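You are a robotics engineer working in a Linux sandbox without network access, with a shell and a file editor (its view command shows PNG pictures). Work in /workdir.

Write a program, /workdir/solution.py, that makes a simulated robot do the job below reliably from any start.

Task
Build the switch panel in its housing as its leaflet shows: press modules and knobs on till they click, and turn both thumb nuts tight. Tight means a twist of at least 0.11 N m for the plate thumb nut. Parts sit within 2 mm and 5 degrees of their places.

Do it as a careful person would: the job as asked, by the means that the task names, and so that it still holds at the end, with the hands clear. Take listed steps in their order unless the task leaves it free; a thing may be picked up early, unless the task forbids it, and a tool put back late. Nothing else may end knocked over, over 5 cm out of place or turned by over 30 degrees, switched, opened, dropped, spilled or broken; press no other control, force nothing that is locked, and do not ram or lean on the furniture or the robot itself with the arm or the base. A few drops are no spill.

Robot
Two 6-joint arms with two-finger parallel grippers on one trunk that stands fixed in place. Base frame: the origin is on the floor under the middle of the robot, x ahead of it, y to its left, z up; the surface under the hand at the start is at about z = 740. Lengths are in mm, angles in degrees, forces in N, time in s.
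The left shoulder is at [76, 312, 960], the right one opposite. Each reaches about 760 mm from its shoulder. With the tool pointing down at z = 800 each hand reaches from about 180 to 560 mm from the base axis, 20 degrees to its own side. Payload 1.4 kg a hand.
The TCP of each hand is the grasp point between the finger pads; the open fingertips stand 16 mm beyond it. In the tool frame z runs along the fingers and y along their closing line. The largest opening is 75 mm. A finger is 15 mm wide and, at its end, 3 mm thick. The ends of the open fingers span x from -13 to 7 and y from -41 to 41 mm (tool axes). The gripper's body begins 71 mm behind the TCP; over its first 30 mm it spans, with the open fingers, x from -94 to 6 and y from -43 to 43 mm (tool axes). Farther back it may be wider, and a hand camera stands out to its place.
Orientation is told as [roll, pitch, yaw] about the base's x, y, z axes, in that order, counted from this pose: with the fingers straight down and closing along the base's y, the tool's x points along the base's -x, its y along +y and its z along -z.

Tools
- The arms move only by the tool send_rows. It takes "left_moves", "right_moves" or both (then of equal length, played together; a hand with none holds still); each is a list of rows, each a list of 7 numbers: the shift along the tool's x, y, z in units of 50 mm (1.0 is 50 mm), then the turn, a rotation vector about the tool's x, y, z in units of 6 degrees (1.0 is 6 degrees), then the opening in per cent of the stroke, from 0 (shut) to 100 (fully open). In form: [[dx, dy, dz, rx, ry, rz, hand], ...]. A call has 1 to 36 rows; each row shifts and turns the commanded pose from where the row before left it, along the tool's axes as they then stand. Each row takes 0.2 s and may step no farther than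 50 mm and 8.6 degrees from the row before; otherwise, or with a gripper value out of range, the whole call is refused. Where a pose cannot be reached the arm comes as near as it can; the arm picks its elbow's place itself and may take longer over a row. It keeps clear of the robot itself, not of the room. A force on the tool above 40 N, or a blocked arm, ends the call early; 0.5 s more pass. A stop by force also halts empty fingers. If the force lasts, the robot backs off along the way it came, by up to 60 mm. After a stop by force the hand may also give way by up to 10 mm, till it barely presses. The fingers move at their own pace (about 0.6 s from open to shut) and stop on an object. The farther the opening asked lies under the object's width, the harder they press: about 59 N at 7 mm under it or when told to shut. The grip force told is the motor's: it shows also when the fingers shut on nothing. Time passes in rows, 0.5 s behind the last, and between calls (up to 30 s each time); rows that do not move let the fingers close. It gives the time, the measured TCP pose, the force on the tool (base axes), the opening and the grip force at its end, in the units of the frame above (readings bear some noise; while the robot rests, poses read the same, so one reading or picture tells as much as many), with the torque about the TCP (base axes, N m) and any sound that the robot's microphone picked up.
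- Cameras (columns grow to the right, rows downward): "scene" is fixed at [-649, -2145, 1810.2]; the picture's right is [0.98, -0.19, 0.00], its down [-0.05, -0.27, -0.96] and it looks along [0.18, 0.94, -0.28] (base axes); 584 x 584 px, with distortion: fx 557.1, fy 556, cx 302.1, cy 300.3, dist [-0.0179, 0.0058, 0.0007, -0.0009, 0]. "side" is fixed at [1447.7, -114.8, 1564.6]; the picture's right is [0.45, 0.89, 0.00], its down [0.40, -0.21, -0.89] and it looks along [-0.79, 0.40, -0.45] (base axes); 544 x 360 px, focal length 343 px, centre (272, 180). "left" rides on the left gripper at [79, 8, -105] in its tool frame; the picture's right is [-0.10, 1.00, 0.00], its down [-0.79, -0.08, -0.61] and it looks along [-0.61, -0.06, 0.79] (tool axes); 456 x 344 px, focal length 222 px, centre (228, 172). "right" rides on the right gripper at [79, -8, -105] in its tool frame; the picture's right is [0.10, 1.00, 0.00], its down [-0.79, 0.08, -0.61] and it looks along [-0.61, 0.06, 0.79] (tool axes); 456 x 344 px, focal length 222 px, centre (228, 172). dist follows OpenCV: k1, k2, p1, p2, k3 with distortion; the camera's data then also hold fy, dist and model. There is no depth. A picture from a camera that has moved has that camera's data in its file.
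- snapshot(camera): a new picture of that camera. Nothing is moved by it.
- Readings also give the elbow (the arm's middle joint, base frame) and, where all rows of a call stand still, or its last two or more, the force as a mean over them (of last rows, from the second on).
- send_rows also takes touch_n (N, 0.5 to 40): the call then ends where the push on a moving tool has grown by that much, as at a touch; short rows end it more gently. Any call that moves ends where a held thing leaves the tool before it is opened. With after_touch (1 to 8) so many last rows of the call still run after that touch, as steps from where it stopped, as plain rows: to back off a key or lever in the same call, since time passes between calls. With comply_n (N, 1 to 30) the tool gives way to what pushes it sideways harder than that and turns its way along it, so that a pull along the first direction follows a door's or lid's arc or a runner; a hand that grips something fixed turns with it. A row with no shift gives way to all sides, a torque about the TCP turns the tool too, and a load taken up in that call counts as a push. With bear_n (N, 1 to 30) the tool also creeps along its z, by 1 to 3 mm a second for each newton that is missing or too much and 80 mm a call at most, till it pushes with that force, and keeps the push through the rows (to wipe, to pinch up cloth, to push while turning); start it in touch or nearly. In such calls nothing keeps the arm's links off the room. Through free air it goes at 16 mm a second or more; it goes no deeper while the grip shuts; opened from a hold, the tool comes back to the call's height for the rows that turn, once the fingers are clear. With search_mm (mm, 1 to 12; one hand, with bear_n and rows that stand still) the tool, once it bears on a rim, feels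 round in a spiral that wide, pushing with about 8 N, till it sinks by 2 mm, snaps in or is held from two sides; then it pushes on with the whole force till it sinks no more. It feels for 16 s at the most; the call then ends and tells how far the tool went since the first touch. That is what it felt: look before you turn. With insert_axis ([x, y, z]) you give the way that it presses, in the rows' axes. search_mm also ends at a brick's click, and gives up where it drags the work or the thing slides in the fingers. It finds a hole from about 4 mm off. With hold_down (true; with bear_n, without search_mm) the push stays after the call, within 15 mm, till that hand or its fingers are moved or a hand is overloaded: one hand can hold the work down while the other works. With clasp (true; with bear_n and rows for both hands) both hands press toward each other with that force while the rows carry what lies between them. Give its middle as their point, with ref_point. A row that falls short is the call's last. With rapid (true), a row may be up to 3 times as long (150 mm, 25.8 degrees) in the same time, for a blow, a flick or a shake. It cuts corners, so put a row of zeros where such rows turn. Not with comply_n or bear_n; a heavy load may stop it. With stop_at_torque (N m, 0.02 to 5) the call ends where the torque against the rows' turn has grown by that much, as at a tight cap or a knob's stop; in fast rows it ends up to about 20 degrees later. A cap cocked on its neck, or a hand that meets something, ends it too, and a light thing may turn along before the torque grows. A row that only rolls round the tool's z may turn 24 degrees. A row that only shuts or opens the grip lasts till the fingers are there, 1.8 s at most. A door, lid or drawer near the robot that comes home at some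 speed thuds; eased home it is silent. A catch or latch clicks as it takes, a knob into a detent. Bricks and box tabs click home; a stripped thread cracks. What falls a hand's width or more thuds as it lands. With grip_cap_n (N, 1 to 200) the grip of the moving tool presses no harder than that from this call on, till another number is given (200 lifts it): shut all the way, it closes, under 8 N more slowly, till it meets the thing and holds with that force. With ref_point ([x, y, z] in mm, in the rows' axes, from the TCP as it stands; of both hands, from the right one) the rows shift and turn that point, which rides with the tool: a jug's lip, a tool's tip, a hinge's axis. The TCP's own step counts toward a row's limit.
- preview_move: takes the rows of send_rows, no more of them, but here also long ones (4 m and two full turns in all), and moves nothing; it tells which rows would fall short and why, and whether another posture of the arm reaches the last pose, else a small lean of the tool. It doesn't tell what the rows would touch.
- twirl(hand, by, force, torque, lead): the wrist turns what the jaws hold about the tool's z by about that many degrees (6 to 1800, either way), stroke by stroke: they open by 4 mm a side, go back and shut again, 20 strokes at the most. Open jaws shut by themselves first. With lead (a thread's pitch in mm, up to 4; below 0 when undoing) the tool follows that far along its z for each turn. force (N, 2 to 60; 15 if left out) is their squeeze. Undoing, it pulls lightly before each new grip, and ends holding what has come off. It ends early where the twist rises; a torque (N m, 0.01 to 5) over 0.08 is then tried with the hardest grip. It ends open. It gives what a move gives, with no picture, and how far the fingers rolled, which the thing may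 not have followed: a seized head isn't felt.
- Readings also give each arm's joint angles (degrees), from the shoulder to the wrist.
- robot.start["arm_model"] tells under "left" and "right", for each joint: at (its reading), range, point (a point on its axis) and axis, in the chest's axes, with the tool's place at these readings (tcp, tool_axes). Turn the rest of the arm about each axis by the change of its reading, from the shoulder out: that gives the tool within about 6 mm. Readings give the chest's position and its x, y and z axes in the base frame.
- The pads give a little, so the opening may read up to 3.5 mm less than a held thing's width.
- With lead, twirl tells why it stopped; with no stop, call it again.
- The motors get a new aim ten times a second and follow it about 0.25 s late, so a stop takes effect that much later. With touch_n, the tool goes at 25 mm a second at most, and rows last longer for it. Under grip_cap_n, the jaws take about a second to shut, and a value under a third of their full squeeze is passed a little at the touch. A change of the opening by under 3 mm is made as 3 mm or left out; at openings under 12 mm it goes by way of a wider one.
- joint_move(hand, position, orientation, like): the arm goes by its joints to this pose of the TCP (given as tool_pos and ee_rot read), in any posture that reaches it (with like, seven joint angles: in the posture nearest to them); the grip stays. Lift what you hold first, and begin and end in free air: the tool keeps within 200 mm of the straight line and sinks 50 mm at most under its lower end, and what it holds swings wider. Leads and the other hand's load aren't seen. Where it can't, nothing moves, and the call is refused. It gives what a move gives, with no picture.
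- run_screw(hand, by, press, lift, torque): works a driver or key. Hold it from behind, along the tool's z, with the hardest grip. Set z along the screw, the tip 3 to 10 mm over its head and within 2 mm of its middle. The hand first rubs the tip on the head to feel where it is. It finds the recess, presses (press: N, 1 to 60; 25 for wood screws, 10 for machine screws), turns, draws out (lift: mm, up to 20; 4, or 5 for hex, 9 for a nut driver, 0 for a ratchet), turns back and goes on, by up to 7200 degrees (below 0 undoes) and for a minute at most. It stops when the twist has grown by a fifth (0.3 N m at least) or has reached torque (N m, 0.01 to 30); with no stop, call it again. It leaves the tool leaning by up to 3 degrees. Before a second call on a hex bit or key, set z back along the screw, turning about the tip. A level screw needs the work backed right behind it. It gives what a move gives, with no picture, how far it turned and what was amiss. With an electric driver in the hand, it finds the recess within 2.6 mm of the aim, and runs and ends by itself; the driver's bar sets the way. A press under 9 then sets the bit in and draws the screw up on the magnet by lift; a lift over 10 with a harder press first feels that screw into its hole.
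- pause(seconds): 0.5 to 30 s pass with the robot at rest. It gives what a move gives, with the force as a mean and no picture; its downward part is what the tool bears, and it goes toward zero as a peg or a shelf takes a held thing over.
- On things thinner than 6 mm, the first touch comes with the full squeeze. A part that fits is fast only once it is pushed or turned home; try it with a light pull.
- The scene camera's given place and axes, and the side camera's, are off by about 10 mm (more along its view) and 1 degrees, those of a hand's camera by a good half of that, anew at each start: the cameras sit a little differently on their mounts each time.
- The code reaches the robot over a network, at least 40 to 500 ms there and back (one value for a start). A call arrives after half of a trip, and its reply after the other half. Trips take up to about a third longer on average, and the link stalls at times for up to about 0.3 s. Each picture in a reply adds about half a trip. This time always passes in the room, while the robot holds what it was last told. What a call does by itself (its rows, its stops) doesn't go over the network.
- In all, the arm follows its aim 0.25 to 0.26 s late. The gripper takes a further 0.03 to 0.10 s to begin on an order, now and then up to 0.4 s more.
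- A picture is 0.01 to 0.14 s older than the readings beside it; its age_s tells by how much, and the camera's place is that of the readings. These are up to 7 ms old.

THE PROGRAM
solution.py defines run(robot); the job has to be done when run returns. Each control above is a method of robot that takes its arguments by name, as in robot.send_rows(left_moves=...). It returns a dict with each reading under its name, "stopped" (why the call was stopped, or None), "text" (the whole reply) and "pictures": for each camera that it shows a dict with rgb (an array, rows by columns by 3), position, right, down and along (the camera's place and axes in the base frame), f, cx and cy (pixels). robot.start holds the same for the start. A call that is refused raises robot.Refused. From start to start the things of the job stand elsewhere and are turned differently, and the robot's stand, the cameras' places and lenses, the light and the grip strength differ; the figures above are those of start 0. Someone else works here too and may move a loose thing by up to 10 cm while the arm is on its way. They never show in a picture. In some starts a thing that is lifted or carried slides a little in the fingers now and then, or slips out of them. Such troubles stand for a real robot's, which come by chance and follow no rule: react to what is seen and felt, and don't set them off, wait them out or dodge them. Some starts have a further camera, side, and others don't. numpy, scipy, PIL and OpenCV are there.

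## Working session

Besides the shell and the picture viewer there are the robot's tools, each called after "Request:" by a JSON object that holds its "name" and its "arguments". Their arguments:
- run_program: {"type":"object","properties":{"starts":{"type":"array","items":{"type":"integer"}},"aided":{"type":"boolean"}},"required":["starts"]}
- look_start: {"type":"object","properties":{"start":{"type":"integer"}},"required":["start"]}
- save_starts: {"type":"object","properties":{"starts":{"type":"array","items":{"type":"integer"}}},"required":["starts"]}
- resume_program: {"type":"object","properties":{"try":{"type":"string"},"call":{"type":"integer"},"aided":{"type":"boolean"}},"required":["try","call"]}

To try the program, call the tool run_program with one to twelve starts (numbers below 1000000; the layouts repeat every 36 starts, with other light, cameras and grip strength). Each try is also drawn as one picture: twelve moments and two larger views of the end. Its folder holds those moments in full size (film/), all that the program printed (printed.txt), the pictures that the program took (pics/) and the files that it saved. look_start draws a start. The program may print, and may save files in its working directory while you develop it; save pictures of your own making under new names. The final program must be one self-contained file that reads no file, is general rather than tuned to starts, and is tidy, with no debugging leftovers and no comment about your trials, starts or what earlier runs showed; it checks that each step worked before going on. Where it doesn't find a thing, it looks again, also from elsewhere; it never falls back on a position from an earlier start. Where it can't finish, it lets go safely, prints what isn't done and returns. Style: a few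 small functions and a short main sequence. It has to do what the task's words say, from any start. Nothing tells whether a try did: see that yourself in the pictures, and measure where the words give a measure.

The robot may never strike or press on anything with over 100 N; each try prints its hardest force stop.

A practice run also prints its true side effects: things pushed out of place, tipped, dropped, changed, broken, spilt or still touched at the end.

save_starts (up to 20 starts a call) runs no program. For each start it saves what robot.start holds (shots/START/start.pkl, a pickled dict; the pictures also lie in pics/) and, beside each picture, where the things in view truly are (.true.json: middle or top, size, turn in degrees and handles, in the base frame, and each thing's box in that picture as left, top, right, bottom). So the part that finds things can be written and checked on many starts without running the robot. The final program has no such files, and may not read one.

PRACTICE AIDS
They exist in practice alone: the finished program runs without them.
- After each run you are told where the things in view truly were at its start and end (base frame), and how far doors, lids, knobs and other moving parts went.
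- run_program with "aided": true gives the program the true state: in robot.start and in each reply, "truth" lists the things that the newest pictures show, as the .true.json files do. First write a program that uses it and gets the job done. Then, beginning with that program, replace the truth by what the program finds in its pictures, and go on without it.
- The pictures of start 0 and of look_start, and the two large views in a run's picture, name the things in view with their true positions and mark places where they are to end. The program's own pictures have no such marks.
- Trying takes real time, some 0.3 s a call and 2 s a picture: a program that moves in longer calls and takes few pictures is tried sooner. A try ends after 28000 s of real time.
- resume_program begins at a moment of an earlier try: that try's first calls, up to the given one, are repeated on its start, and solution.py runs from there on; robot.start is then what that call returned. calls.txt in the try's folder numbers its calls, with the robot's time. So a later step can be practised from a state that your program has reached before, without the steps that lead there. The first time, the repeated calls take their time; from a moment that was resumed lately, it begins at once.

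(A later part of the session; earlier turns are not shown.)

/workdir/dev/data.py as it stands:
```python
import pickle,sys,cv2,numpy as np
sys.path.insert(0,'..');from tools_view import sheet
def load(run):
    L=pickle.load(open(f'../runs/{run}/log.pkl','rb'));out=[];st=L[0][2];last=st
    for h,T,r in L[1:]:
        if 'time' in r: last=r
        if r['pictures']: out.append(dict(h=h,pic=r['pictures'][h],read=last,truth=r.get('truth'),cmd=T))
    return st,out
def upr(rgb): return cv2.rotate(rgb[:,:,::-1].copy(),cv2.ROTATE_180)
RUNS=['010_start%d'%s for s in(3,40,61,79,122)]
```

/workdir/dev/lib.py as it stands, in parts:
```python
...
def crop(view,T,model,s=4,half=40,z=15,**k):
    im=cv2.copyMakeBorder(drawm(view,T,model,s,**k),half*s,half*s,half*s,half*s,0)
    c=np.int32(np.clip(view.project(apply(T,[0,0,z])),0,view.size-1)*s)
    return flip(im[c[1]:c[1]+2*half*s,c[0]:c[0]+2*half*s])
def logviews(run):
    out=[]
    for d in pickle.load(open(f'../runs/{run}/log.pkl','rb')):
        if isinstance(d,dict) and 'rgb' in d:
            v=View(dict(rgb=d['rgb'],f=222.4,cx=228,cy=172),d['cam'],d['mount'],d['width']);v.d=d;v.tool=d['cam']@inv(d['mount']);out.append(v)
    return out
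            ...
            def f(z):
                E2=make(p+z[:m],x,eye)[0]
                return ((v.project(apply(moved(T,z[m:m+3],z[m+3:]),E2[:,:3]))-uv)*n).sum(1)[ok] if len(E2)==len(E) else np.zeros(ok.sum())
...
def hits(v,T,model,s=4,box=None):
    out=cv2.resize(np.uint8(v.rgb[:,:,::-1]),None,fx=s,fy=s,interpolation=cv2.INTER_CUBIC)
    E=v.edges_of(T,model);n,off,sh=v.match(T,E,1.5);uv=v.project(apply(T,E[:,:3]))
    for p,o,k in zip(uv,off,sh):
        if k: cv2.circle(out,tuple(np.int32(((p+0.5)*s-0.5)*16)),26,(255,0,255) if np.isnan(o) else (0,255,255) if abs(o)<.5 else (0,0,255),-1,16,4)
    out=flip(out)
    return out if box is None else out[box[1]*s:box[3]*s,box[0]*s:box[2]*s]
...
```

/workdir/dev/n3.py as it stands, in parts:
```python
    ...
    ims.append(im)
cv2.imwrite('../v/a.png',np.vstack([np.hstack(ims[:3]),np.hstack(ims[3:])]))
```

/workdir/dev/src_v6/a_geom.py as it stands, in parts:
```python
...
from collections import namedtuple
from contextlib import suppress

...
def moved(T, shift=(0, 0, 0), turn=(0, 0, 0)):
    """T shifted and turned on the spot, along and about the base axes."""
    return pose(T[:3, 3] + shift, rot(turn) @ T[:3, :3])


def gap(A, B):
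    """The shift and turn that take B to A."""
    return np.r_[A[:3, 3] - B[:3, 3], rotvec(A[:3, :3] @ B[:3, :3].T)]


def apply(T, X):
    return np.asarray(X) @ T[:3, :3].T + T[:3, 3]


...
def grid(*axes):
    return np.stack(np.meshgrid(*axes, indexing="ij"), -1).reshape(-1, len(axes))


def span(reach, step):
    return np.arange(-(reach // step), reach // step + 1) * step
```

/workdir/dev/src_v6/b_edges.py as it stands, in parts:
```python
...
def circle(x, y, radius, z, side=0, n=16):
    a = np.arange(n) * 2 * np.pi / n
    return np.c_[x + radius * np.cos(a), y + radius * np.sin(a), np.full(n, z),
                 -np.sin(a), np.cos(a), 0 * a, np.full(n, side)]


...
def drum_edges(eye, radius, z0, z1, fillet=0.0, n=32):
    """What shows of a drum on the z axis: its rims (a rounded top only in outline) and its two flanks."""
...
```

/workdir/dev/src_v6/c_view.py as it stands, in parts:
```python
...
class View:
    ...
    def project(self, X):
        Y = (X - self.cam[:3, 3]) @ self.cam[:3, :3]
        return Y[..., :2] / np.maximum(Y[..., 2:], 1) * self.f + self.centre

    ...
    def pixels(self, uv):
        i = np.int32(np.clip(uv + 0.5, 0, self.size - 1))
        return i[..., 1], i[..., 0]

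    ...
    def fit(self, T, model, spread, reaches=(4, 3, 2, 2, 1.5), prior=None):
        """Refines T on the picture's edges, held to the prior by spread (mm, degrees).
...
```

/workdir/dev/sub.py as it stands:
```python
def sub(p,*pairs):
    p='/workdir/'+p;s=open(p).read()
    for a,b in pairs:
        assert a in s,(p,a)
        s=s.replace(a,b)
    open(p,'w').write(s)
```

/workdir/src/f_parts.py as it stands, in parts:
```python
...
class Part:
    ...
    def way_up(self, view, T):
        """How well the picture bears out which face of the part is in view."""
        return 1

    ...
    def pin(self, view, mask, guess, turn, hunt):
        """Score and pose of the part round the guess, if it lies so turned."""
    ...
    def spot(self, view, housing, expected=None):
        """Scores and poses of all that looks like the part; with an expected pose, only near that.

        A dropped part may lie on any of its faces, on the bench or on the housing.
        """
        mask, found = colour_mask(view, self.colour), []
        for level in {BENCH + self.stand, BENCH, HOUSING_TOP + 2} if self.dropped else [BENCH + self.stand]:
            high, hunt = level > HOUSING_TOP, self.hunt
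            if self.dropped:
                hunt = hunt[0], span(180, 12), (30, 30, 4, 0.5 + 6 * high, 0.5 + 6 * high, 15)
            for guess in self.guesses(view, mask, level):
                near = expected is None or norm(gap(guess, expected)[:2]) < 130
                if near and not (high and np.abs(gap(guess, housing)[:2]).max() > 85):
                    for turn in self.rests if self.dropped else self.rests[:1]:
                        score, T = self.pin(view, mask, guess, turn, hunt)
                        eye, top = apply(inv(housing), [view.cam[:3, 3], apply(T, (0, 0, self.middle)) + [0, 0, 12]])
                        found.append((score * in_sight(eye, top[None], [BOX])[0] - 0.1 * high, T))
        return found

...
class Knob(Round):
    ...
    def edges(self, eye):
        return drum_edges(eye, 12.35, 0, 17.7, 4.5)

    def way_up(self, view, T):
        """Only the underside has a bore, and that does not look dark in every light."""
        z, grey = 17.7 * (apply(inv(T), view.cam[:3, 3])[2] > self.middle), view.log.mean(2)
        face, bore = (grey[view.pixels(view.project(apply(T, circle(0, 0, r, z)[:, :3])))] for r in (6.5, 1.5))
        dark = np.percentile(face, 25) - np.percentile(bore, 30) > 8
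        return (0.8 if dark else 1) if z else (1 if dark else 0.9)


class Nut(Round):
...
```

```bash
cd /workdir/dev; cat > rec.sh <<'E'
grep -v "stroke\|^ *[0-9]* *[0-9]*  *\[\| press \|settle\|landed\| peck \| measure \| axis \| down " ../runs/$1/notes.txt | awk '{ if ($3=="spot") printf "  spot%s:%s(%d)t%d",$4,$5,$2,$NF; else if ($3=="survey") {if (($4" "$5)==cur) printf "  [sv%d %s %s %s %s t%d]",$2,$6,$7,$8,$9,$NF} else {if ($3=="=====") cur=$4" "$5; printf "\n%s",substr($0,1,110)} }'; echo
E
sh rec.sh 044_start2030
```

```text
  spot40:0.20(0)t0  spot23:0.23(1)t0  spot8:0.26(2)t0
 723   2 shut left 17.70
 732   2 DROPPED thumb nut 0.20 [-126.6 -33.9 30. ]
 732   2 ===== thumb nut  [sv3 0.27 [-123.4 -29.3 -34.4] t0]  spot40:0.17(16)t0  spot23:0.27(17)t0  spot8:0.23(18)t0
 889  18 shut left 17.70
1439  23  tight [1.1 1.3 1.9 1.9 1.8 3.5 2.5 3.2]
1446  24 is_down 0.92 0.69 [-1. -0.2 2.2 -0.1 -0.2 -0.1]  spot40:0.17(25)t0  spot40:0.13(26)t0  spot23:0.20(27)t0  spot8:0.19(28)t0
1477  28 shut right 16.50
1486  28 DROPPED thumb nut 0.20 [-116.7 -90.4 61.1]
1486  28 ===== thumb nut  [sv30 0.21 [-48.6 -86.4 -43.7] t0]  [sv32 0.23 [-49.6 -87.6 -41.7] t0]
1573  41 NOGRASP [-49.6 -87.6 -41.7] 0.20  [sv42 0.09 [-54.8 -91.5 -39.4] t0]  [sv43 0.10 [-48.3 -86. -43.7] t0]  [sv44 0.12 [-52.5 -87.4 -42.2] t0]  [sv45 0.14 [-50.7 -87.2 -41. t0]
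1667  54 NOGRASP [-50.7 -87.2 -41. ] 0.20  [sv56 0.05 [-48.8 -86.5 -43.4] t0]  [sv58 0.05 [-49.3 -87. -42.5] t0]
1755  67 NOGRASP [-49.3 -87. -42.5] 0.20  [sv72 0.06 [-54.9 -91.4 -38.1] t0]
1854  84 NOGRASP [-54.9 -91.4 -38.1] 0.20  [sv85 0.07 [-49.7 -90.4 -44.7] t0]
1944  97 NOGRASP [-49.7 -90.4 -44.7] 0.20  [sv98 0.03 [-50.5 -90.2 -43.9] t0]  [sv99 0.06 [-52.9 -88.1 -38. t0]  [sv100 0.06 [-54.3 -87.1 -40. t0]  [sv101 0.07 [-52.2 -89. -38.7] t0]
2032 110 NOGRASP [-52.2 -89. -38.7] 0.20  [sv111 0.06 [-50.2 -90.1 -44.4] t0]  [sv114 0.07 [-49.7 -87.2 -42.1] t0]
2124 123 NOGRASP [-49.7 -87.2 -42.1] 0.20  [sv124 0.06 [-53.6 -92. -39.7] t0]  [sv125 0.07 [-48.9 -86.7 -42.9] t0]  [sv127 0.08 [-52.6 -89.5 -38.5] t0]
2208 136 NOGRASP [-52.6 -89.5 -38.5] 0.20  [sv137 0.05 [-49.3 -90.1 -44.8] t0]  [sv138 0.07 [-51. -87.7 -39.8] t0]
2296 149 NOGRASP [-51. -87.7 -39.8] 0.20  [sv150 0.06 [-55. -92.5 -38.5] t0]  [sv151 0.07 [-49.2 -86.5 -42.7] t0]
2387 162 NOGRASP [-49.2 -86.5 -42.7] 0.20  [sv163 0.06 [-55.5 -91.5 -39.1] t0]
2473 175 NOGRASP [-55.5 -91.5 -39.1] 0.20  [sv176 0.08 [-50.8 -89.9 -43.9] t0]
2560 188 NOGRASP [-50.8 -89.9 -43.9] 0.20  [sv190 0.05 [-53. -88.2 -37.6] t0]  [sv192 0.06 [-49.9 -87.3 -41.7] t0]
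2650 201 NOGRASP [-49.9 -87.3 -41.7] 0.20  [sv202 0.08 [-54.2 -91.3 -40. t0]
2737 214 NOGRASP [-54.2 -91.3 -40. ] 0.20  [sv216 0.06 [-47.9 -86. -44.1] t0]
2826 227 NOGRASP [-47.9 -86. -44.1] 0.20  [sv228 0.06 [-53.6 -91.7 -40.2] t0]  [sv229 0.06 [-48.4 -86.8 -43.4] t0]
2912 240 NOGRASP [-48.4 -86.8 -43.4] 0.20  [sv241 0.07 [-51.7 -91.5 -42.2] t0]  [sv244 0.07 [-49.1 -86.6 -42.9] t0]
2998 253 NOGRASP [-49.1 -86.6 -42.9] 0.20  [sv254 0.06 [-50.3 -90.2 -44. t0]
3083 266 NOGRASP [-50.3 -90.2 -44. ] 0.20  [sv268 0.06 [-48.7 -86.6 -42.9] t0]  [sv270 0.07 [-49.5 -87. -42.2] t0]
3173 279 NOGRASP [-49.5 -87. -42.2] 0.20  [sv280 0.05 [-53.9 -92.1 -39.7] t0]  [sv281 0.05 [-49.1 -86.9 -42.7] t0]  [sv283 0.05 [-51.7 -88.5 -39.9] t0]
3259 292 NOGRASP [-51.7 -88.5 -39.9] 0.20
3259 292 FAILED the thumb nut could not be picked up  spot40:0.18(293)t0  spot23:0.20(294)t0  spot8:0.20(295)t0
3281 295 shut right 22.30
3289 295 DROPPED yellow knob 0.00 [-147.1 -248.5 96.8]
3289 295 ===== yellow knob  [sv296 0.24 [-237.9 -284.8 -34.6] t89]
3342 308 righting right 23 89.87 19.07 lean 30.00 -> [369.6 -327. 742.1] 10.00 -5.00  spot40:0.07(309)t90
3353 309 NOGRASP [-221.5 -276.7 -42.2] 90.13  [sv310 0.05 [-237.3 -286.7 -35.1] t89]
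3407 322 righting right 23 89.87 19.31 lean 30.00 -> [369.6 -327. 742.1] 10.00 -5.00  spot40:0.05(323)t90  [sv334 0.06 [-237.4 -286.3 -36.4] t89]  [sv336 0.06 [-237.2 -285.2 -34.5] t89]
3544 346 righting right 17 89.86 17.60 lean 10.00 -> [364.5 -335.6 752. ] 90.00 85.00  spot40:0.26(347)t90
3556 347 righting right 23 90.14 -162.48 lean 10.00 -> [374.2 -327.4 752. ] 90.00 175.00  spot40:0.22(348)t90  spot23:0.20(349)t90  spot8:0.16(350)t90
3579 350 shut right 22.60
3594 350 righting right 23 90.18 -4.73 lean 50.00 -> [360.1 -326.2 742.1] 10.00 -5.00  spot40:-0.04(351)t90  [sv356 0.03 [-200.2 -353.4 -35.3] t90]  [sv357 0.13 [-201.7 -358.2 -38.4] t90]
3652 364 righting right 23 90.18 -3.94 lean 10.00 -> [374.8 -327.5 752. ] 90.00 -5.00  spot40:0.28(365)t90  spot23:0.16(366)t90  spot8:0.13(367)t90
3678 367 shut right 22.60
3691 367 righting right 23 90.18 -4.52 lean 50.00 -> [360.1 -326.2 742.1] 10.00 -5.00  spot40:0.24(368)t90  spot23:0.08(369)t89
3703 369 righting right 23 89.83 1.25 lean 30.00 -> [369.6 -327. 742.1] 10.00 -5.00  spot40:-0.05(370)t0  [sv371 0.02 [-199.3 -357.3 -35. t90]  [sv376 0.02 [-208.7 -364.7 -38.7] t90]
3762 383 righting right 23 90.10 -87.86 lean 10.00 -> [374.8 -327.5 752. ] 90.00 -5.00  spot40:0.13(384)t90  [sv399 0.02 [-198.9 -353.5 -35.7] t90]  [sv400 0.05 [-201.9 -356.3 -36.7] t90]
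3900 407 righting right 23 90.18 -4.65 lean 10.00 -> [374.8 -327.5 752. ] 90.00 -5.00  spot40:0.22(408)t90  spot23:0.13(409)t90  spot8:0.09(410)t90
3920 410 shut right 22.60
3935 410 righting right 23 90.18 -4.64 lean 50.00 -> [360.1 -326.2 742.1] 10.00 -5.00  spot40:0.24(411)t90  spot23:0.02(412)t89
3946 412 righting right 23 89.82 -0.26 lean 25.00 -> [368.8 -327. 743.1] 15.00 -5.00  spot40:0.11(413)t90
3956 413 righting right 17 90.18 -3.96 lean 5.00 -> [365.5 -317.6 752. ] 90.00 85.00  spot40:0.26(414)t90  spot23:0.24(415)t90  spot8:0.19(416)t90
3977 416 shut right 16.50
3996 416 righting right 23 89.92 85.26 lean 10.00 -> [374.2 -327.4 752. ] 90.00 -5.00  spot40:0.28(417)t89  spot23:0.28(418)t89  spot8:0.17(419)t89
4019 419 shut right 22.60
4035 419 righting right 23 90.18 -4.84 lean 50.00 -> [360.1 -326.2 742.1] 10.00 -5.00  spot40:0.22(420)t89
4043 420 righting right 23 89.82 -4.80 lean 30.00 -> [369.6 -327. 742.1] 10.00 -5.00  spot40:0.03(421)t89  spot23:0.09(422)t89  spot8:0.11(423)t89
4067 423 shut right 22.60  spot40:0.24(424)t0  spot23:0.24(425)t0  spot8:0.24(426)t0
4108 426 shut right 22.60
4149 429 pressed -5.04 [2. 1. 0.5 0.3 -0.3 -0.4] {'snap'}  spot40:0.26(430)t0  spot23:0.26(431)t0  spot8:0.28(432)t0
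4180 432 shut left 22.60
4189 432 DROPPED blue knob 0.20 [-132.7 -166.1 33.3]
4189 432 ===== blue knob  [sv433 0.28 [-74.2 -164.9 -34. t90]
4244 445 righting right 23 90.09 -6.89 lean 50.00 -> [360.1 -326.2 742.1] 10.00 -5.00  spot40:0.28(446)t179
4256 446 righting left 23 179.89 -36.02 lean 50.00 -> [350.1 194.4 754.8] 100.24 -20.12  spot40:0.25(447)t179  spot23:0.28(448)t179  spot8:0.03(449)t89
4286 449 righting right 17 89.87 -77.70 lean 10.00 -> [364.5 -335.6 752.1] 89.90 -95.00  spot40:0.28(450)t179  [sv461 0.07 [-74.8 -162.8 -34.3] t90]
4439 473 righting right 17 90.10 -5.22 lean 10.00 -> [364.5 -335.6 752. ] 90.00 -95.00  spot40:0.25(474)t179
4452 474 righting right 23 179.89 -11.98 lean 10.00 -> [365.9 -326.7 757. ] 180.00 -5.00  spot40:0.28(475)t179  spot23:0.23(476)t179  spot8:0.25(477)t179
4476 477 shut right 22.30
4491 477 righting right 23 179.89 -4.62 lean 30.00 -> [365.6 -326.7 753.4] 95.00 -5.00  spot40:0.16(478)t179  spot23:0.23(479)t179  spot8:0.28(480)t179
4530 480 shut right 22.30
4544 480 righting right 23 89.91 -5.41 lean 25.00 -> [368.8 -327. 743.1] 15.00 -5.00  spot40:-0.02(481)t90  [sv486 0.03 [-195.3 -356.7 -35.9] t90]  [sv487 0.10 [-198.2 -357.8 -35.3] t90]
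4599 494 righting right 23 90.10 -3.16 lean 50.00 -> [360.1 -326.2 742.1] 10.00 -5.00  spot40:0.22(495)t90  spot23:0.03(496)t89
4615 496 righting right 23 89.90 -0.07 lean 25.00 -> [368.8 -327. 743.1] 15.00 -5.00  spot40:0.07(497)t90  [sv508 0.01 [-195.4 -358.4 -36.9] t90]  [sv513 0.06 [-198.3 -358.2 -35.6] t90]
4756 520 righting right 17 90.10 -4.71 lean 10.00 -> [366. -317.7 752. ] 90.00 85.00  spot40:0.20(521)t90  spot23:0.18(522)t89
4773 522 righting right 17 89.91 172.98 lean 10.00 -> [366. -317.7 752. ] 90.00 85.00  spot40:0.21(523)t89  spot23:0.26(524)t89  spot8:0.05(525)t89
4802 525 shut right 16.50
4818 525 righting right 23 90.06 85.26 lean 10.00 -> [374.2 -327.4 752. ] 90.00 -5.00  spot40:0.28(526)t90  spot23:0.28(527)t90  spot8:0.22(528)t90
4844 528 shut right 22.60
4860 528 righting right 23 90.10 -5.13 lean 50.00 -> [360.1 -326.2 742.1] 10.00 -5.00  spot40:0.24(529)t90  spot23:0.20(530)t90  spot8:0.28(531)t90
4882 531 shut right 22.60  spot40:0.28(532)t0  spot23:0.28(533)t0  spot8:0.28(534)t0
4918 534 shut right 22.60
4964 539 pressed -5.99 [1. 0.7 -0.6 0.1 -0.5 0.5] {'snap'}  spot40:0.24(540)t0  spot23:0.28(541)t0  spot8:0.28(542)t0
4992 542 shut left 22.90
5001 542 DROPPED black knob 0.00 [-141.7 -130.3 63. ]
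5001 542 ===== black knob  [sv543 0.18 [-102.9 -195.2 -29.6] t179]  [sv544 0.23 [-102.1 -191.8 -28.2] t179]
5057 555 righting right 23 179.77 156.09 lean 50.00 -> [365.6 -326.7 754.8] 100.00 -5.00  spot40:0.18(556)t179  spot23:0.21(557)t179  spot8:-0.16(558)t179
5084 558 shut right 22.60
5102 558 righting right 23 90.00 -4.81 lean 50.00 -> [360.1 -326.2 742.1] 10.05 -5.00  spot40:0.28(559)t89  spot23:0.15(560)t89  spot8:0.13(561)t89
5126 561 shut right 22.30  spot40:0.28(562)t0  spot23:0.28(563)t0  spot8:0.28(564)t0
5165 564 shut right 22.30
5196 567 pressed -5.56 [1.5 0.1 0.8 0.1 -0.4 0.1] {'snap'}
```

```bash
cd /workdir/dev; cat > n6.py <<'E'
from lib import *
V=logviews(sys.argv[1]);ims=[]
for a in sys.argv[2:]:
    col,ks=a.split(':')
    p=Knob(col) if col!='steel' else Nut((0,60));p.dropped=True
    for k in map(int,ks.split(',')):
        v=V[k];f=sorted(p.spot(v,v.d['housing']),key=lambda o:-o[0]);seen=[];out=''
        for s,T in f:
            if s>.6 and not any(T[:3,2]@z>.8 for z in seen):
                seen.append(T[:3,2]);out+=' | %.2f (%.1f) axis %s'%(s,p.way_up(v,T),T[:3,2].round(1))
        print(col,k,out)
        if f:
            T=f[0][1];im=np.vstack([crop(v,T,lambda e:p(e)[:0],3,24,8),crop(v,T,p,3,24,8)]);cv2.putText(im,str(k),(2,14),0,.5,(0,255,255));ims.append(im)
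while len(ims)%12: ims.append(ims[0]*0)
cv2.imwrite('../v/a.png',np.vstack([np.hstack(ims[i:i+12]) for i in range(0,len(ims),12)]))
E
python n6.py 044_start2030 yellow:309,323,347,351,365,368,369,370,384,411,412,413,420,421,422,423 blue:433,446,448,449,450,474,481,495,496,497,521,522,529,530
```

```text
yellow 309  | 0.79 (1.0) axis [-0.9 -0.4 -0. ]
yellow 323  | 0.77 (1.0) axis [-0.9 -0.5 -0. ] | 0.62 (1.0) axis [ 0. -0.  1.]
yellow 347  | 0.98 (1.0) axis [-1.  -0.3 -0. ]
yellow 351  | 0.71 (1.0) axis [-0. -0.  1.] | 0.68 (0.8) axis [-1.   0.1 -0. ]
yellow 365  | 0.94 (1.0) axis [-1.   0.1 -0. ] | 0.85 (1.0) axis [0. 0. 1.] | 0.71 (0.9) axis [-0.  0. -1.]
yellow 368  | 0.96 (1.0) axis [-1.   0.1  0. ] | 0.65 (1.0) axis [-0.  0.  1.]
yellow 369  | 0.80 (1.0) axis [1. 0. 0.] | 0.72 (1.0) axis [0. 0. 1.]
yellow 370  | 0.70 (1.0) axis [0. 0. 1.] | 0.66 (1.0) axis [-1.   0.1 -0. ]
yellow 384  | 0.85 (1.0) axis [-1.  0. -0.] | 0.80 (0.9) axis [ 1.  -0.1  0. ]
yellow 411  | 0.96 (1.0) axis [-1.   0.1 -0. ] | 0.65 (1.0) axis [-0. -0.  1.]
yellow 412  | 0.74 (1.0) axis [ 1. -0.  0.] | 0.71 (1.0) axis [0. 0. 1.]
yellow 413  | 0.83 (1.0) axis [-1.   0.1 -0. ] | 0.69 (1.0) axis [-0. -0.  1.]
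yellow 420  | 0.94 (1.0) axis [ 1.  -0.1  0. ] | 0.69 (1.0) axis [-0.  0.  1.]
yellow 421  | 0.79 (1.0) axis [-1.   0.1 -0. ] | 0.69 (1.0) axis [-0.  0.  1.]
yellow 422  | 0.87 (1.0) axis [ 1.  -0.1 -0. ] | 0.81 (1.0) axis [-1.   0.1 -0. ] | 0.63 (1.0) axis [-0.  0.  1.]
yellow 423  | 0.83 (1.0) axis [-1.   0.1 -0. ] | 0.83 (0.9) axis [ 1.  -0.1  0. ]
blue 433  | 1.00 (1.0) axis [-1.   0.1  0. ] | 0.98 (1.0) axis [-0. -0. -1.] | 0.80 (0.8) axis [-0. -0.  1.]
blue 446  | 1.00 (1.0) axis [-0.  0. -1.] | 0.85 (1.0) axis [ 0. -0.  1.] | 0.75 (1.0) axis [-1.   0.1 -0. ] | 0.73 (1.0) axis [-0.5 -0.9  0. ]
blue 448  | 0.78 (1.0) axis [ 0. -0. -1.] | 0.71 (1.0) axis [ 0. -0.  1.]
blue 449  | 0.75 (1.0) axis [-0.2  1.   0. ] | 0.71 (1.0) axis [0. 0. 1.] | 0.67 (0.9) axis [-0.  0. -1.]
blue 450  | 1.00 (1.0) axis [-0. -0. -1.] | 0.91 (1.0) axis [-0.9 -0.3  0. ] | 0.80 (0.8) axis [-0. -0.  1.]
blue 474  | 0.97 (1.0) axis [-0. -0. -1.] | 0.89 (1.0) axis [-0. -1.  0.] | 0.75 (0.8) axis [ 0. -0.  1.]
blue 481  | 0.70 (1.0) axis [-1.   0.1 -0. ] | 0.62 (1.0) axis [0. 0. 1.]
blue 495  | 0.94 (1.0) axis [-1.   0.1  0. ] | 0.61 (0.9) axis [ 0. -0. -1.]
blue 496  | 0.75 (1.0) axis [ 1. -0. -0.] | 0.69 (0.8) axis [-1.   0.1 -0. ] | 0.65 (1.0) axis [ 0. -0.  1.]
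blue 497  | 0.79 (1.0) axis [-1.   0.1 -0. ] | 0.64 (1.0) axis [-0. -0.  1.]
blue 521  | 0.92 (1.0) axis [-1.   0.1 -0. ] | 0.84 (0.9) axis [ 1.  -0.1  0. ]
blue 522  | 0.90 (0.9) axis [ 1.  -0.1  0. ] | 0.89 (1.0) axis [-1.   0.1 -0. ] | 0.67 (1.0) axis [-0. -0.  1.]
blue 529  | 0.96 (1.0) axis [-1.   0.1  0. ]
blue 530  | 0.82 (1.0) axis [-1.  0.  0.]
```

View /workdir/v/a.png

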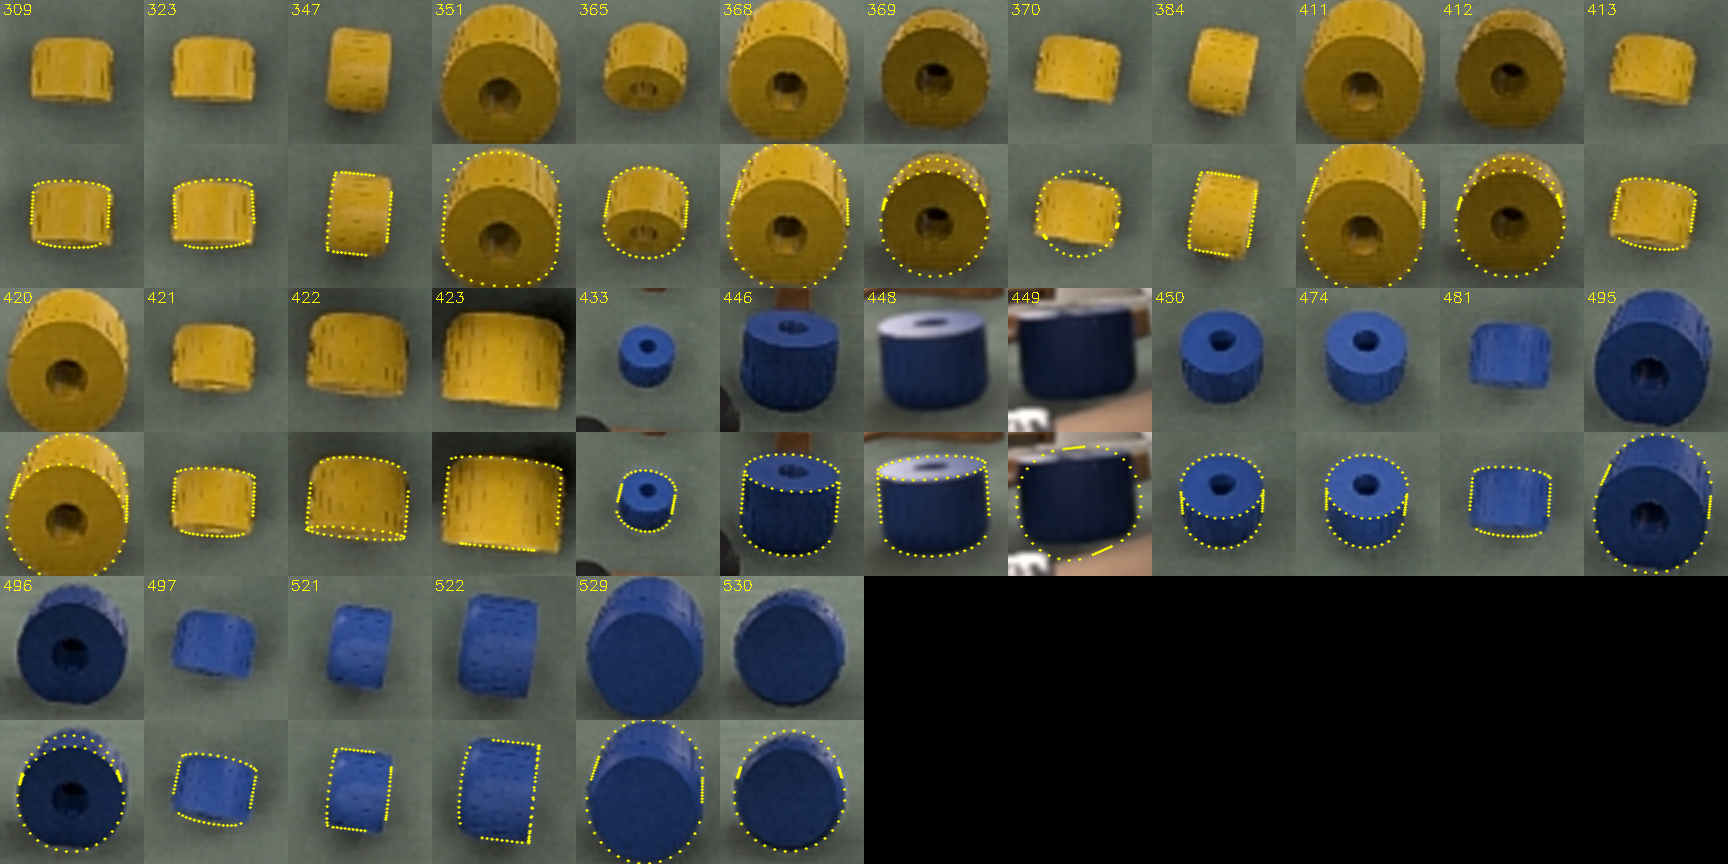

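```bash
cd /workdir/dev; python - <<'E'
from sub import sub
sub('src/f_parts.py',
('''        return drum_edges(eye, 12.35, 0, 17.7, 4.5)

    def way_up(self, view, T):
        """Only the underside has a bore, and that does not look dark in every light."""
        z, grey = 17.7 * (apply(inv(T), view.cam[:3, 3])[2] > self.middle), view.log.mean(2)
        face, bore = (grey[view.pixels(view.project(apply(T, circle(0, 0, r, z)[:, :3])))] for r in (6.5, 1.5))
        dark = np.percentile(face, 25) - np.percentile(bore, 30) > 8
        return (0.8 if dark else 1) if z else (1 if dark else 0.9)
''','''        bore = circle(0, 0, 4, 0)[:16 * int(eye[2] < -0.2 * norm(eye))]
        return np.vstack([drum_edges(eye, 12.35, 0, 17.7, 4.5), bore])

    def way_up(self, view, T):
        """The top is plain, with no bore."""
        if apply(inv(T), view.cam[:3, 3])[2] < 30:
            return 1
        face = view.log.mean(2)[view.pixels(view.project(apply(T, grid(span(5, 1), span(5, 1), [17.7]))))]
        return 1 - np.clip((np.median(face) - np.percentile(face, 10) - 5) / 40, 0, 0.2)
'''),
('''                hunt = hunt[0], span(180, 12), (''','''                hunt = hunt[0], span(90, 12), ('''),
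('''                    for turn in self.rests if self.dropped else self.rests[:1]:
                        score, T = self.pin(view, mask, guess, turn, hunt)
''','''                    for turn, spin in product(self.rests, (0, 180)) if self.dropped else [(self.rests[0], 0)]:
                        score, T = self.pin(view, mask, moved(guess, turn=(0, 0, spin)), turn, hunt)
'''))
E
head -20 ../src/a_geom.py; sed -i 's/^from contextlib import suppress/from contextlib import suppress\nfrom itertools import product/' ../src/a_geom.py
python n6.py 044_start2030 yellow:309,323,347,351,365,368,369,370,384,411,412,413,420,421,422,423 blue:433,446,448,449,450,474,481,495,496,497,521,522,529,530 black:543,544,556,559,562,564
```

```text
"""Builds the switch panel: modules, cover plate, thumb nuts and knobs.

Lengths are in mm, angles in degrees, poses are 4 x 4 matrices in the base frame.
"""
import re
from collections import namedtuple
from contextlib import suppress

import cv2
import numpy as np
from numpy.linalg import inv, norm
from scipy.optimize import least_squares
from scipy.spatial.transform import Rotation

BENCH = 740.0
DOWN = np.diag([-1.0, 1.0, -1.0])


class Failed(Exception):
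    """A step that could not be finished."""
yellow 309  | 0.77 (1.0) axis [-0.9 -0.4 -0. ] | 0.72 (1.0) axis [0.9 0.4 0. ] | 0.62 (1.0) axis [-0.  0.  1.]
yellow 323  | 0.72 (1.0) axis [0.9 0.4 0. ] | 0.62 (1.0) axis [-0. -0.  1.] | 0.62 (0.8) axis [-0.9 -0.5 -0. ]
yellow 347  | 0.98 (1.0) axis [0.9 0.3 0. ] | 0.98 (1.0) axis [-1.  -0.3 -0. ]
yellow 351  | 0.76 (1.0) axis [1. 0. 0.] | 0.71 (1.0) axis [-0. -0.  1.] | 0.68 (0.8) axis [-1.   0.1 -0. ]
yellow 365  | 0.85 (1.0) axis [0. 0. 1.] | 0.85 (0.9) axis [-1.   0.1 -0. ] | 0.85 (1.0) axis [ 1.  -0.1  0. ] | 0.83 (1.0) axis [ 0.1  1.  -0. ] | 0.78 (1.0) axis [-0.  0. -1.]
yellow 368  | 0.77 (0.8) axis [-1.   0.1  0. ] | 0.71 (1.0) axis [ 1.  -0.1  0. ] | 0.70 (1.0) axis [-0.  0.  1.]
yellow 369  | 0.85 (1.0) axis [1. 0. 0.] | 0.72 (1.0) axis [0. 0. 1.] | 0.70 (1.0) axis [-0.7 -0.7  0. ]
yellow 370  | 0.72 (1.0) axis [-0.  0.  1.] | 0.70 (1.0) axis [ 1.  -0.1  0. ] | 0.66 (1.0) axis [-1.   0.1 -0. ] | 0.60 (1.0) axis [-0.  0. -1.]
yellow 384  | 0.94 (1.0) axis [ 1.  -0.1  0. ] | 0.88 (1.0) axis [-1.  0. -0.]
yellow 411  | 0.77 (0.8) axis [-1.   0.1 -0. ] | 0.74 (1.0) axis [ 1.  -0.1  0. ] | 0.67 (1.0) axis [-0. -0.  1.]
yellow 412  | 0.77 (1.0) axis [ 1. -0.  0.] | 0.74 (1.0) axis [-0.6 -0.8  0. ] | 0.68 (1.0) axis [0. 0. 1.]
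yellow 413  | 0.72 (0.9) axis [-1.   0.1 -0. ] | 0.70 (1.0) axis [ 1.  -0.1  0. ] | 0.70 (1.0) axis [-0. -0.  1.]
yellow 420  | 0.95 (1.0) axis [ 1.  -0.1  0. ] | 0.75 (0.8) axis [-1.   0.1  0. ] | 0.69 (1.0) axis [-0.  0.  1.]
yellow 421  | 0.87 (1.0) axis [ 1.  -0.1  0. ] | 0.75 (1.0) axis [-1.   0.1 -0. ] | 0.69 (1.0) axis [-0.  0.  1.]
yellow 422  | 0.89 (1.0) axis [ 1.  -0.1 -0. ] | 0.69 (0.8) axis [-1.   0.1 -0. ] | 0.67 (1.0) axis [-0.  0.  1.]
yellow 423  | 0.92 (1.0) axis [ 1.  -0.1  0. ] | 0.83 (1.0) axis [-1.   0.1 -0. ]
blue 433  | 1.00 (1.0) axis [-1.   0.1  0. ] | 0.99 (1.0) axis [-0.  0. -1.] | 0.80 (0.8) axis [-0. -0.  1.] | 0.78 (1.0) axis [ 1.  -0.1 -0. ]
blue 446  | 1.00 (1.0) axis [-0.  0. -1.] | 0.76 (1.0) axis [ 0.1  1.  -0. ] | 0.75 (1.0) axis [-1.   0.1 -0. ] | 0.71 (1.0) axis [-0.5 -0.9  0. ] | 0.70 (0.8) axis [ 0. -0.  1.]
blue 448  | 0.78 (1.0) axis [ 0. -0. -1.]
blue 449  | 0.77 (1.0) axis [-0.  0. -1.] | 0.75 (1.0) axis [-0.2  1.   0. ] | 0.71 (1.0) axis [0. 0. 1.]
blue 450  | 1.00 (1.0) axis [-0. -0. -1.] | 0.91 (1.0) axis [-0.9 -0.3  0. ] | 0.80 (0.8) axis [-0. -0.  1.] | 0.76 (1.0) axis [ 0.3 -1.   0. ]
blue 474  | 0.97 (1.0) axis [-0. -0. -1.] | 0.89 (1.0) axis [-0. -1.  0.] | 0.75 (0.8) axis [ 0. -0.  1.]
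blue 481  | 0.84 (1.0) axis [ 1.  -0.1  0. ] | 0.70 (1.0) axis [-1.   0.1 -0. ] | 0.62 (1.0) axis [0. 0. 1.]
blue 495  | 0.78 (1.0) axis [ 1.  -0.1  0. ] | 0.75 (0.8) axis [-1.   0.1  0. ]
blue 496  | 0.82 (1.0) axis [ 1. -0. -0.] | 0.70 (1.0) axis [-0.8 -0.6  0. ] | 0.69 (0.8) axis [-1.   0.1 -0. ] | 0.65 (1.0) axis [ 0. -0.  1.]
blue 497  | 0.70 (1.0) axis [ 1.  -0.1  0. ] | 0.64 (1.0) axis [-0. -0.  1.] | 0.63 (0.8) axis [-1.   0.1 -0. ]
blue 521  | 0.97 (1.0) axis [ 1.  -0.1  0. ] | 0.92 (1.0) axis [-1.   0.1 -0. ]
blue 522  | 1.00 (1.0) axis [ 1.  -0.1  0. ] | 0.90 (1.0) axis [-1.   0.1 -0. ] | 0.67 (1.0) axis [-0. -0.  1.]
blue 529  | 0.96 (1.0) axis [-1.   0.1  0. ] | 0.71 (1.0) axis [ 1.  -0.1 -0. ]
blue 530  | 0.92 (1.0) axis [-1.   0.1  0. ] | 0.69 (1.0) axis [ 1. -0. -0.] | 0.60 (1.0) axis [-0.  0.  1.]
black 543  | 0.93 (1.0) axis [-0.  0. -1.] | 0.81 (1.0) axis [-1.   0.2  0. ] | 0.74 (0.8) axis [-0. -0.  1.] | 0.62 (1.0) axis [-0.1  1.   0. ]
black 544  | 0.97 (1.0) axis [-0.  0. -1.] | 0.78 (0.8) axis [-0. -0.  1.] | 0.75 (1.0) axis [-1.   0.1  0. ] | 0.66 (1.0) axis [-0.  1.  0.]
black 556  | 0.87 (1.0) axis [-0. -0. -1.] | 0.63 (0.8) axis [0. 0. 1.] | 0.62 (0.9) axis [-0.1 -1.   0. ]
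black 559  | 1.00 (1.0) axis [-1.   0.1  0. ] | 0.66 (1.0) axis [ 1.  -0.1 -0. ]
black 562  | 1.00 (1.0) axis [-0.  0.  1.] | 0.72 (1.0) axis [-1.   0.1 -0. ] | 0.61 (1.0) axis [ 0.  0. -1.] | 0.61 (1.0) axis [ 0.1  1.  -0. ]
black 564  | 1.00 (1.0) axis [0. 0. 1.] | 0.71 (1.0) axis [-0.  0. -1.] | 0.66 (1.0) axis [ 0.2  1.  -0. ]
```

View /workdir/v/a.png

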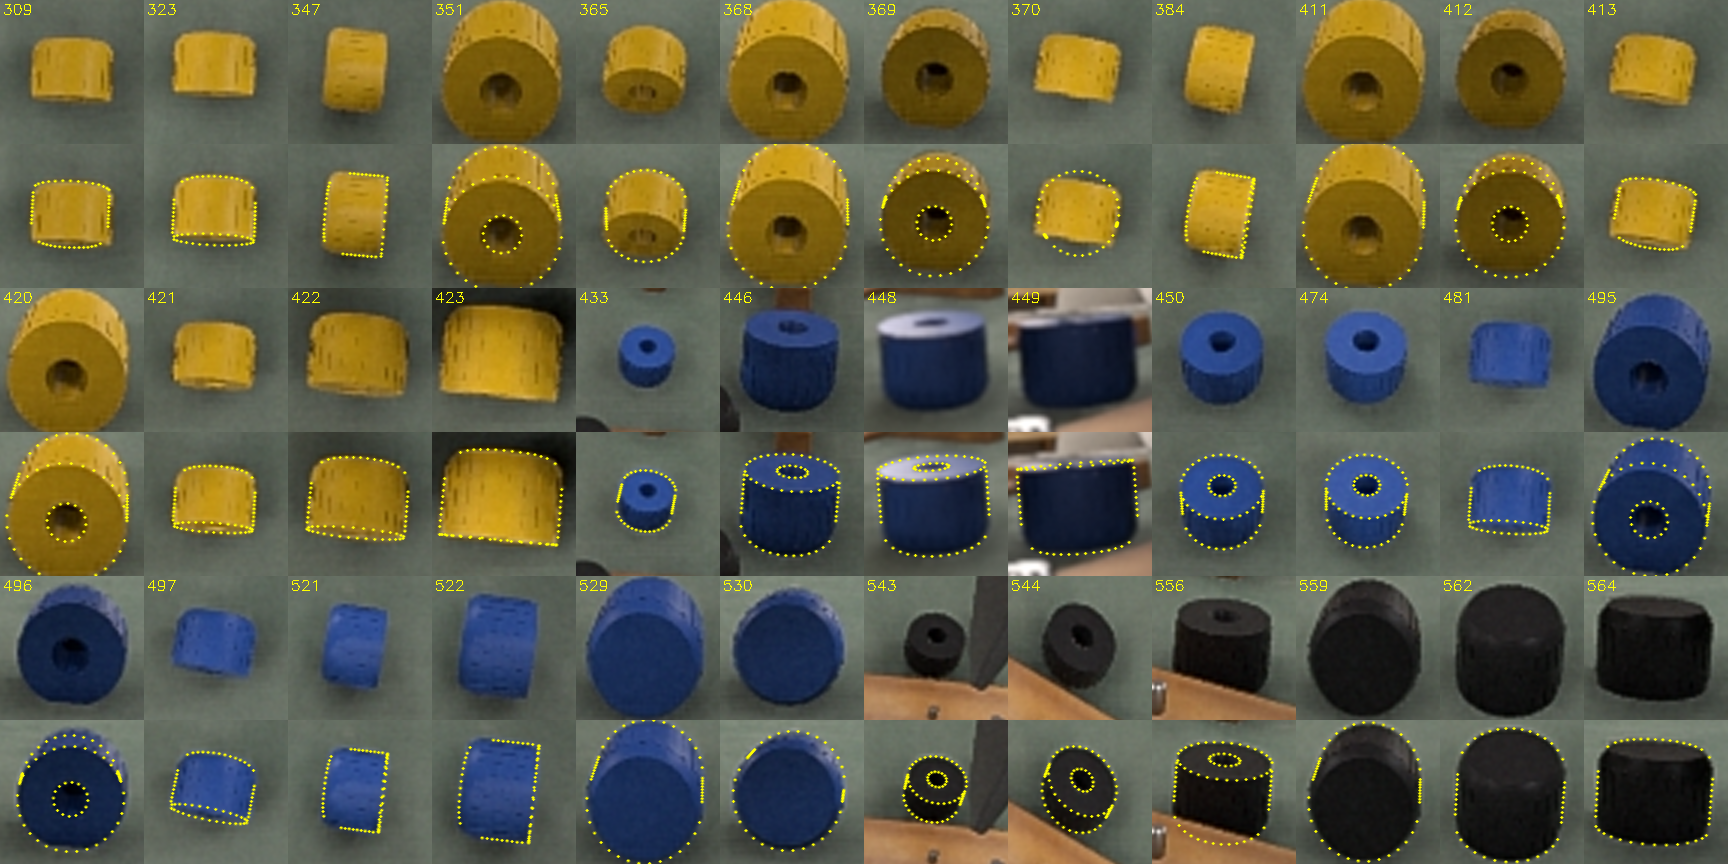

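```bash
cd /workdir/dev; cat > n7.py <<'E'
from lib import *
V=logviews('044_start2030');ims=[]
for col,k in [('yellow',k) for k in (309,323,351,368,370,411,412,413)]+[('blue',k) for k in (495,497,448,449)]:
    p=Knob(col);p.dropped=True;v=V[k]
    f=sorted([o for o in p.spot(v,v.d['housing']) if o[1][0,2]>.8 or (o[1][2,2]<-.8 and k in(448,449))],key=lambda o:-o[0]);s,T=f[0]
    T2,sh,_=v.fit(T,p,(30,30,30,5,5,5),(3,2,2,1.5))
    print(k,'%.2f'%s,T[:3,3],'free %.2f'%sh,gap(T2,T))
    row=[]
    for A in (T,T2):
        im=hits(v,A,p,6);c=np.int32((v.size-v.project(apply(A,(0,0,9))))*6);im=cv2.copyMakeBorder(im,150,150,150,150,0)
        row.append(im[c[1]:c[1]+300,c[0]:c[0]+300])
    ims.append(np.vstack(row))
cv2.imwrite('../v/a.png',np.vstack([np.hstack(ims[:6]),np.hstack(ims[6:])]))
E
python n7.py
```

```text
309 0.72 [ 330.34 -258.52  755.36] free 0.93 [  3.19   2.34 -13.47   2.9   -7.75   1.04]
323 0.72 [ 330.45 -258.01  753.77] free 0.98 [ 2.16  1.   -7.67  2.89 -7.24 -0.28]
351 0.76 [ 356.3  -326.98  750.77] free 0.87 [-0.87  0.2   0.14  0.05 -5.7  -3.32]
368 0.71 [ 355.73 -326.04  751.27] free 0.91 [ 0.75 -0.19 -0.54 -0.61 -5.21  1.73]
370 0.70 [ 349.34 -325.41  753.93] free 0.98 [ 0.91  0.09 -3.41 -0.23 -3.8   0.14]
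411 0.74 [ 358.25 -326.59  751.85] free 0.91 [ 0.69 -0.17 -0.74 -0.68 -5.78  1.33]
412 0.77 [ 360.69 -326.39  749.97] free 0.84 [-0.4  -0.07 -0.03 -0.05 -4.79 -5.26]
413 0.70 [ 354.81 -326.01  747.22] free 0.85 [-0.21  0.11  0.92 -0.39 -4.91 -1.68]
495 0.78 [ 358.55 -326.79  752.08] free 0.94 [ 1.11  0.14 -1.35 -0.52 -5.81 -0.77]
497 0.70 [ 354.49 -326.4   748.62] free 0.85 [-0.49 -0.08  1.72 -0.48 -4.23  0.29]
448 0.78 [ 473.64 -135.68  761.53] free 1.00 [ 0.05 -0.06 -0.02 -0.11 -0.03  0.  ]
449 0.77 [ 474.63 -137.09  760.7 ] free 0.77 [-0.98  1.42  0.56 -2.4  -0.81  0.01]
```

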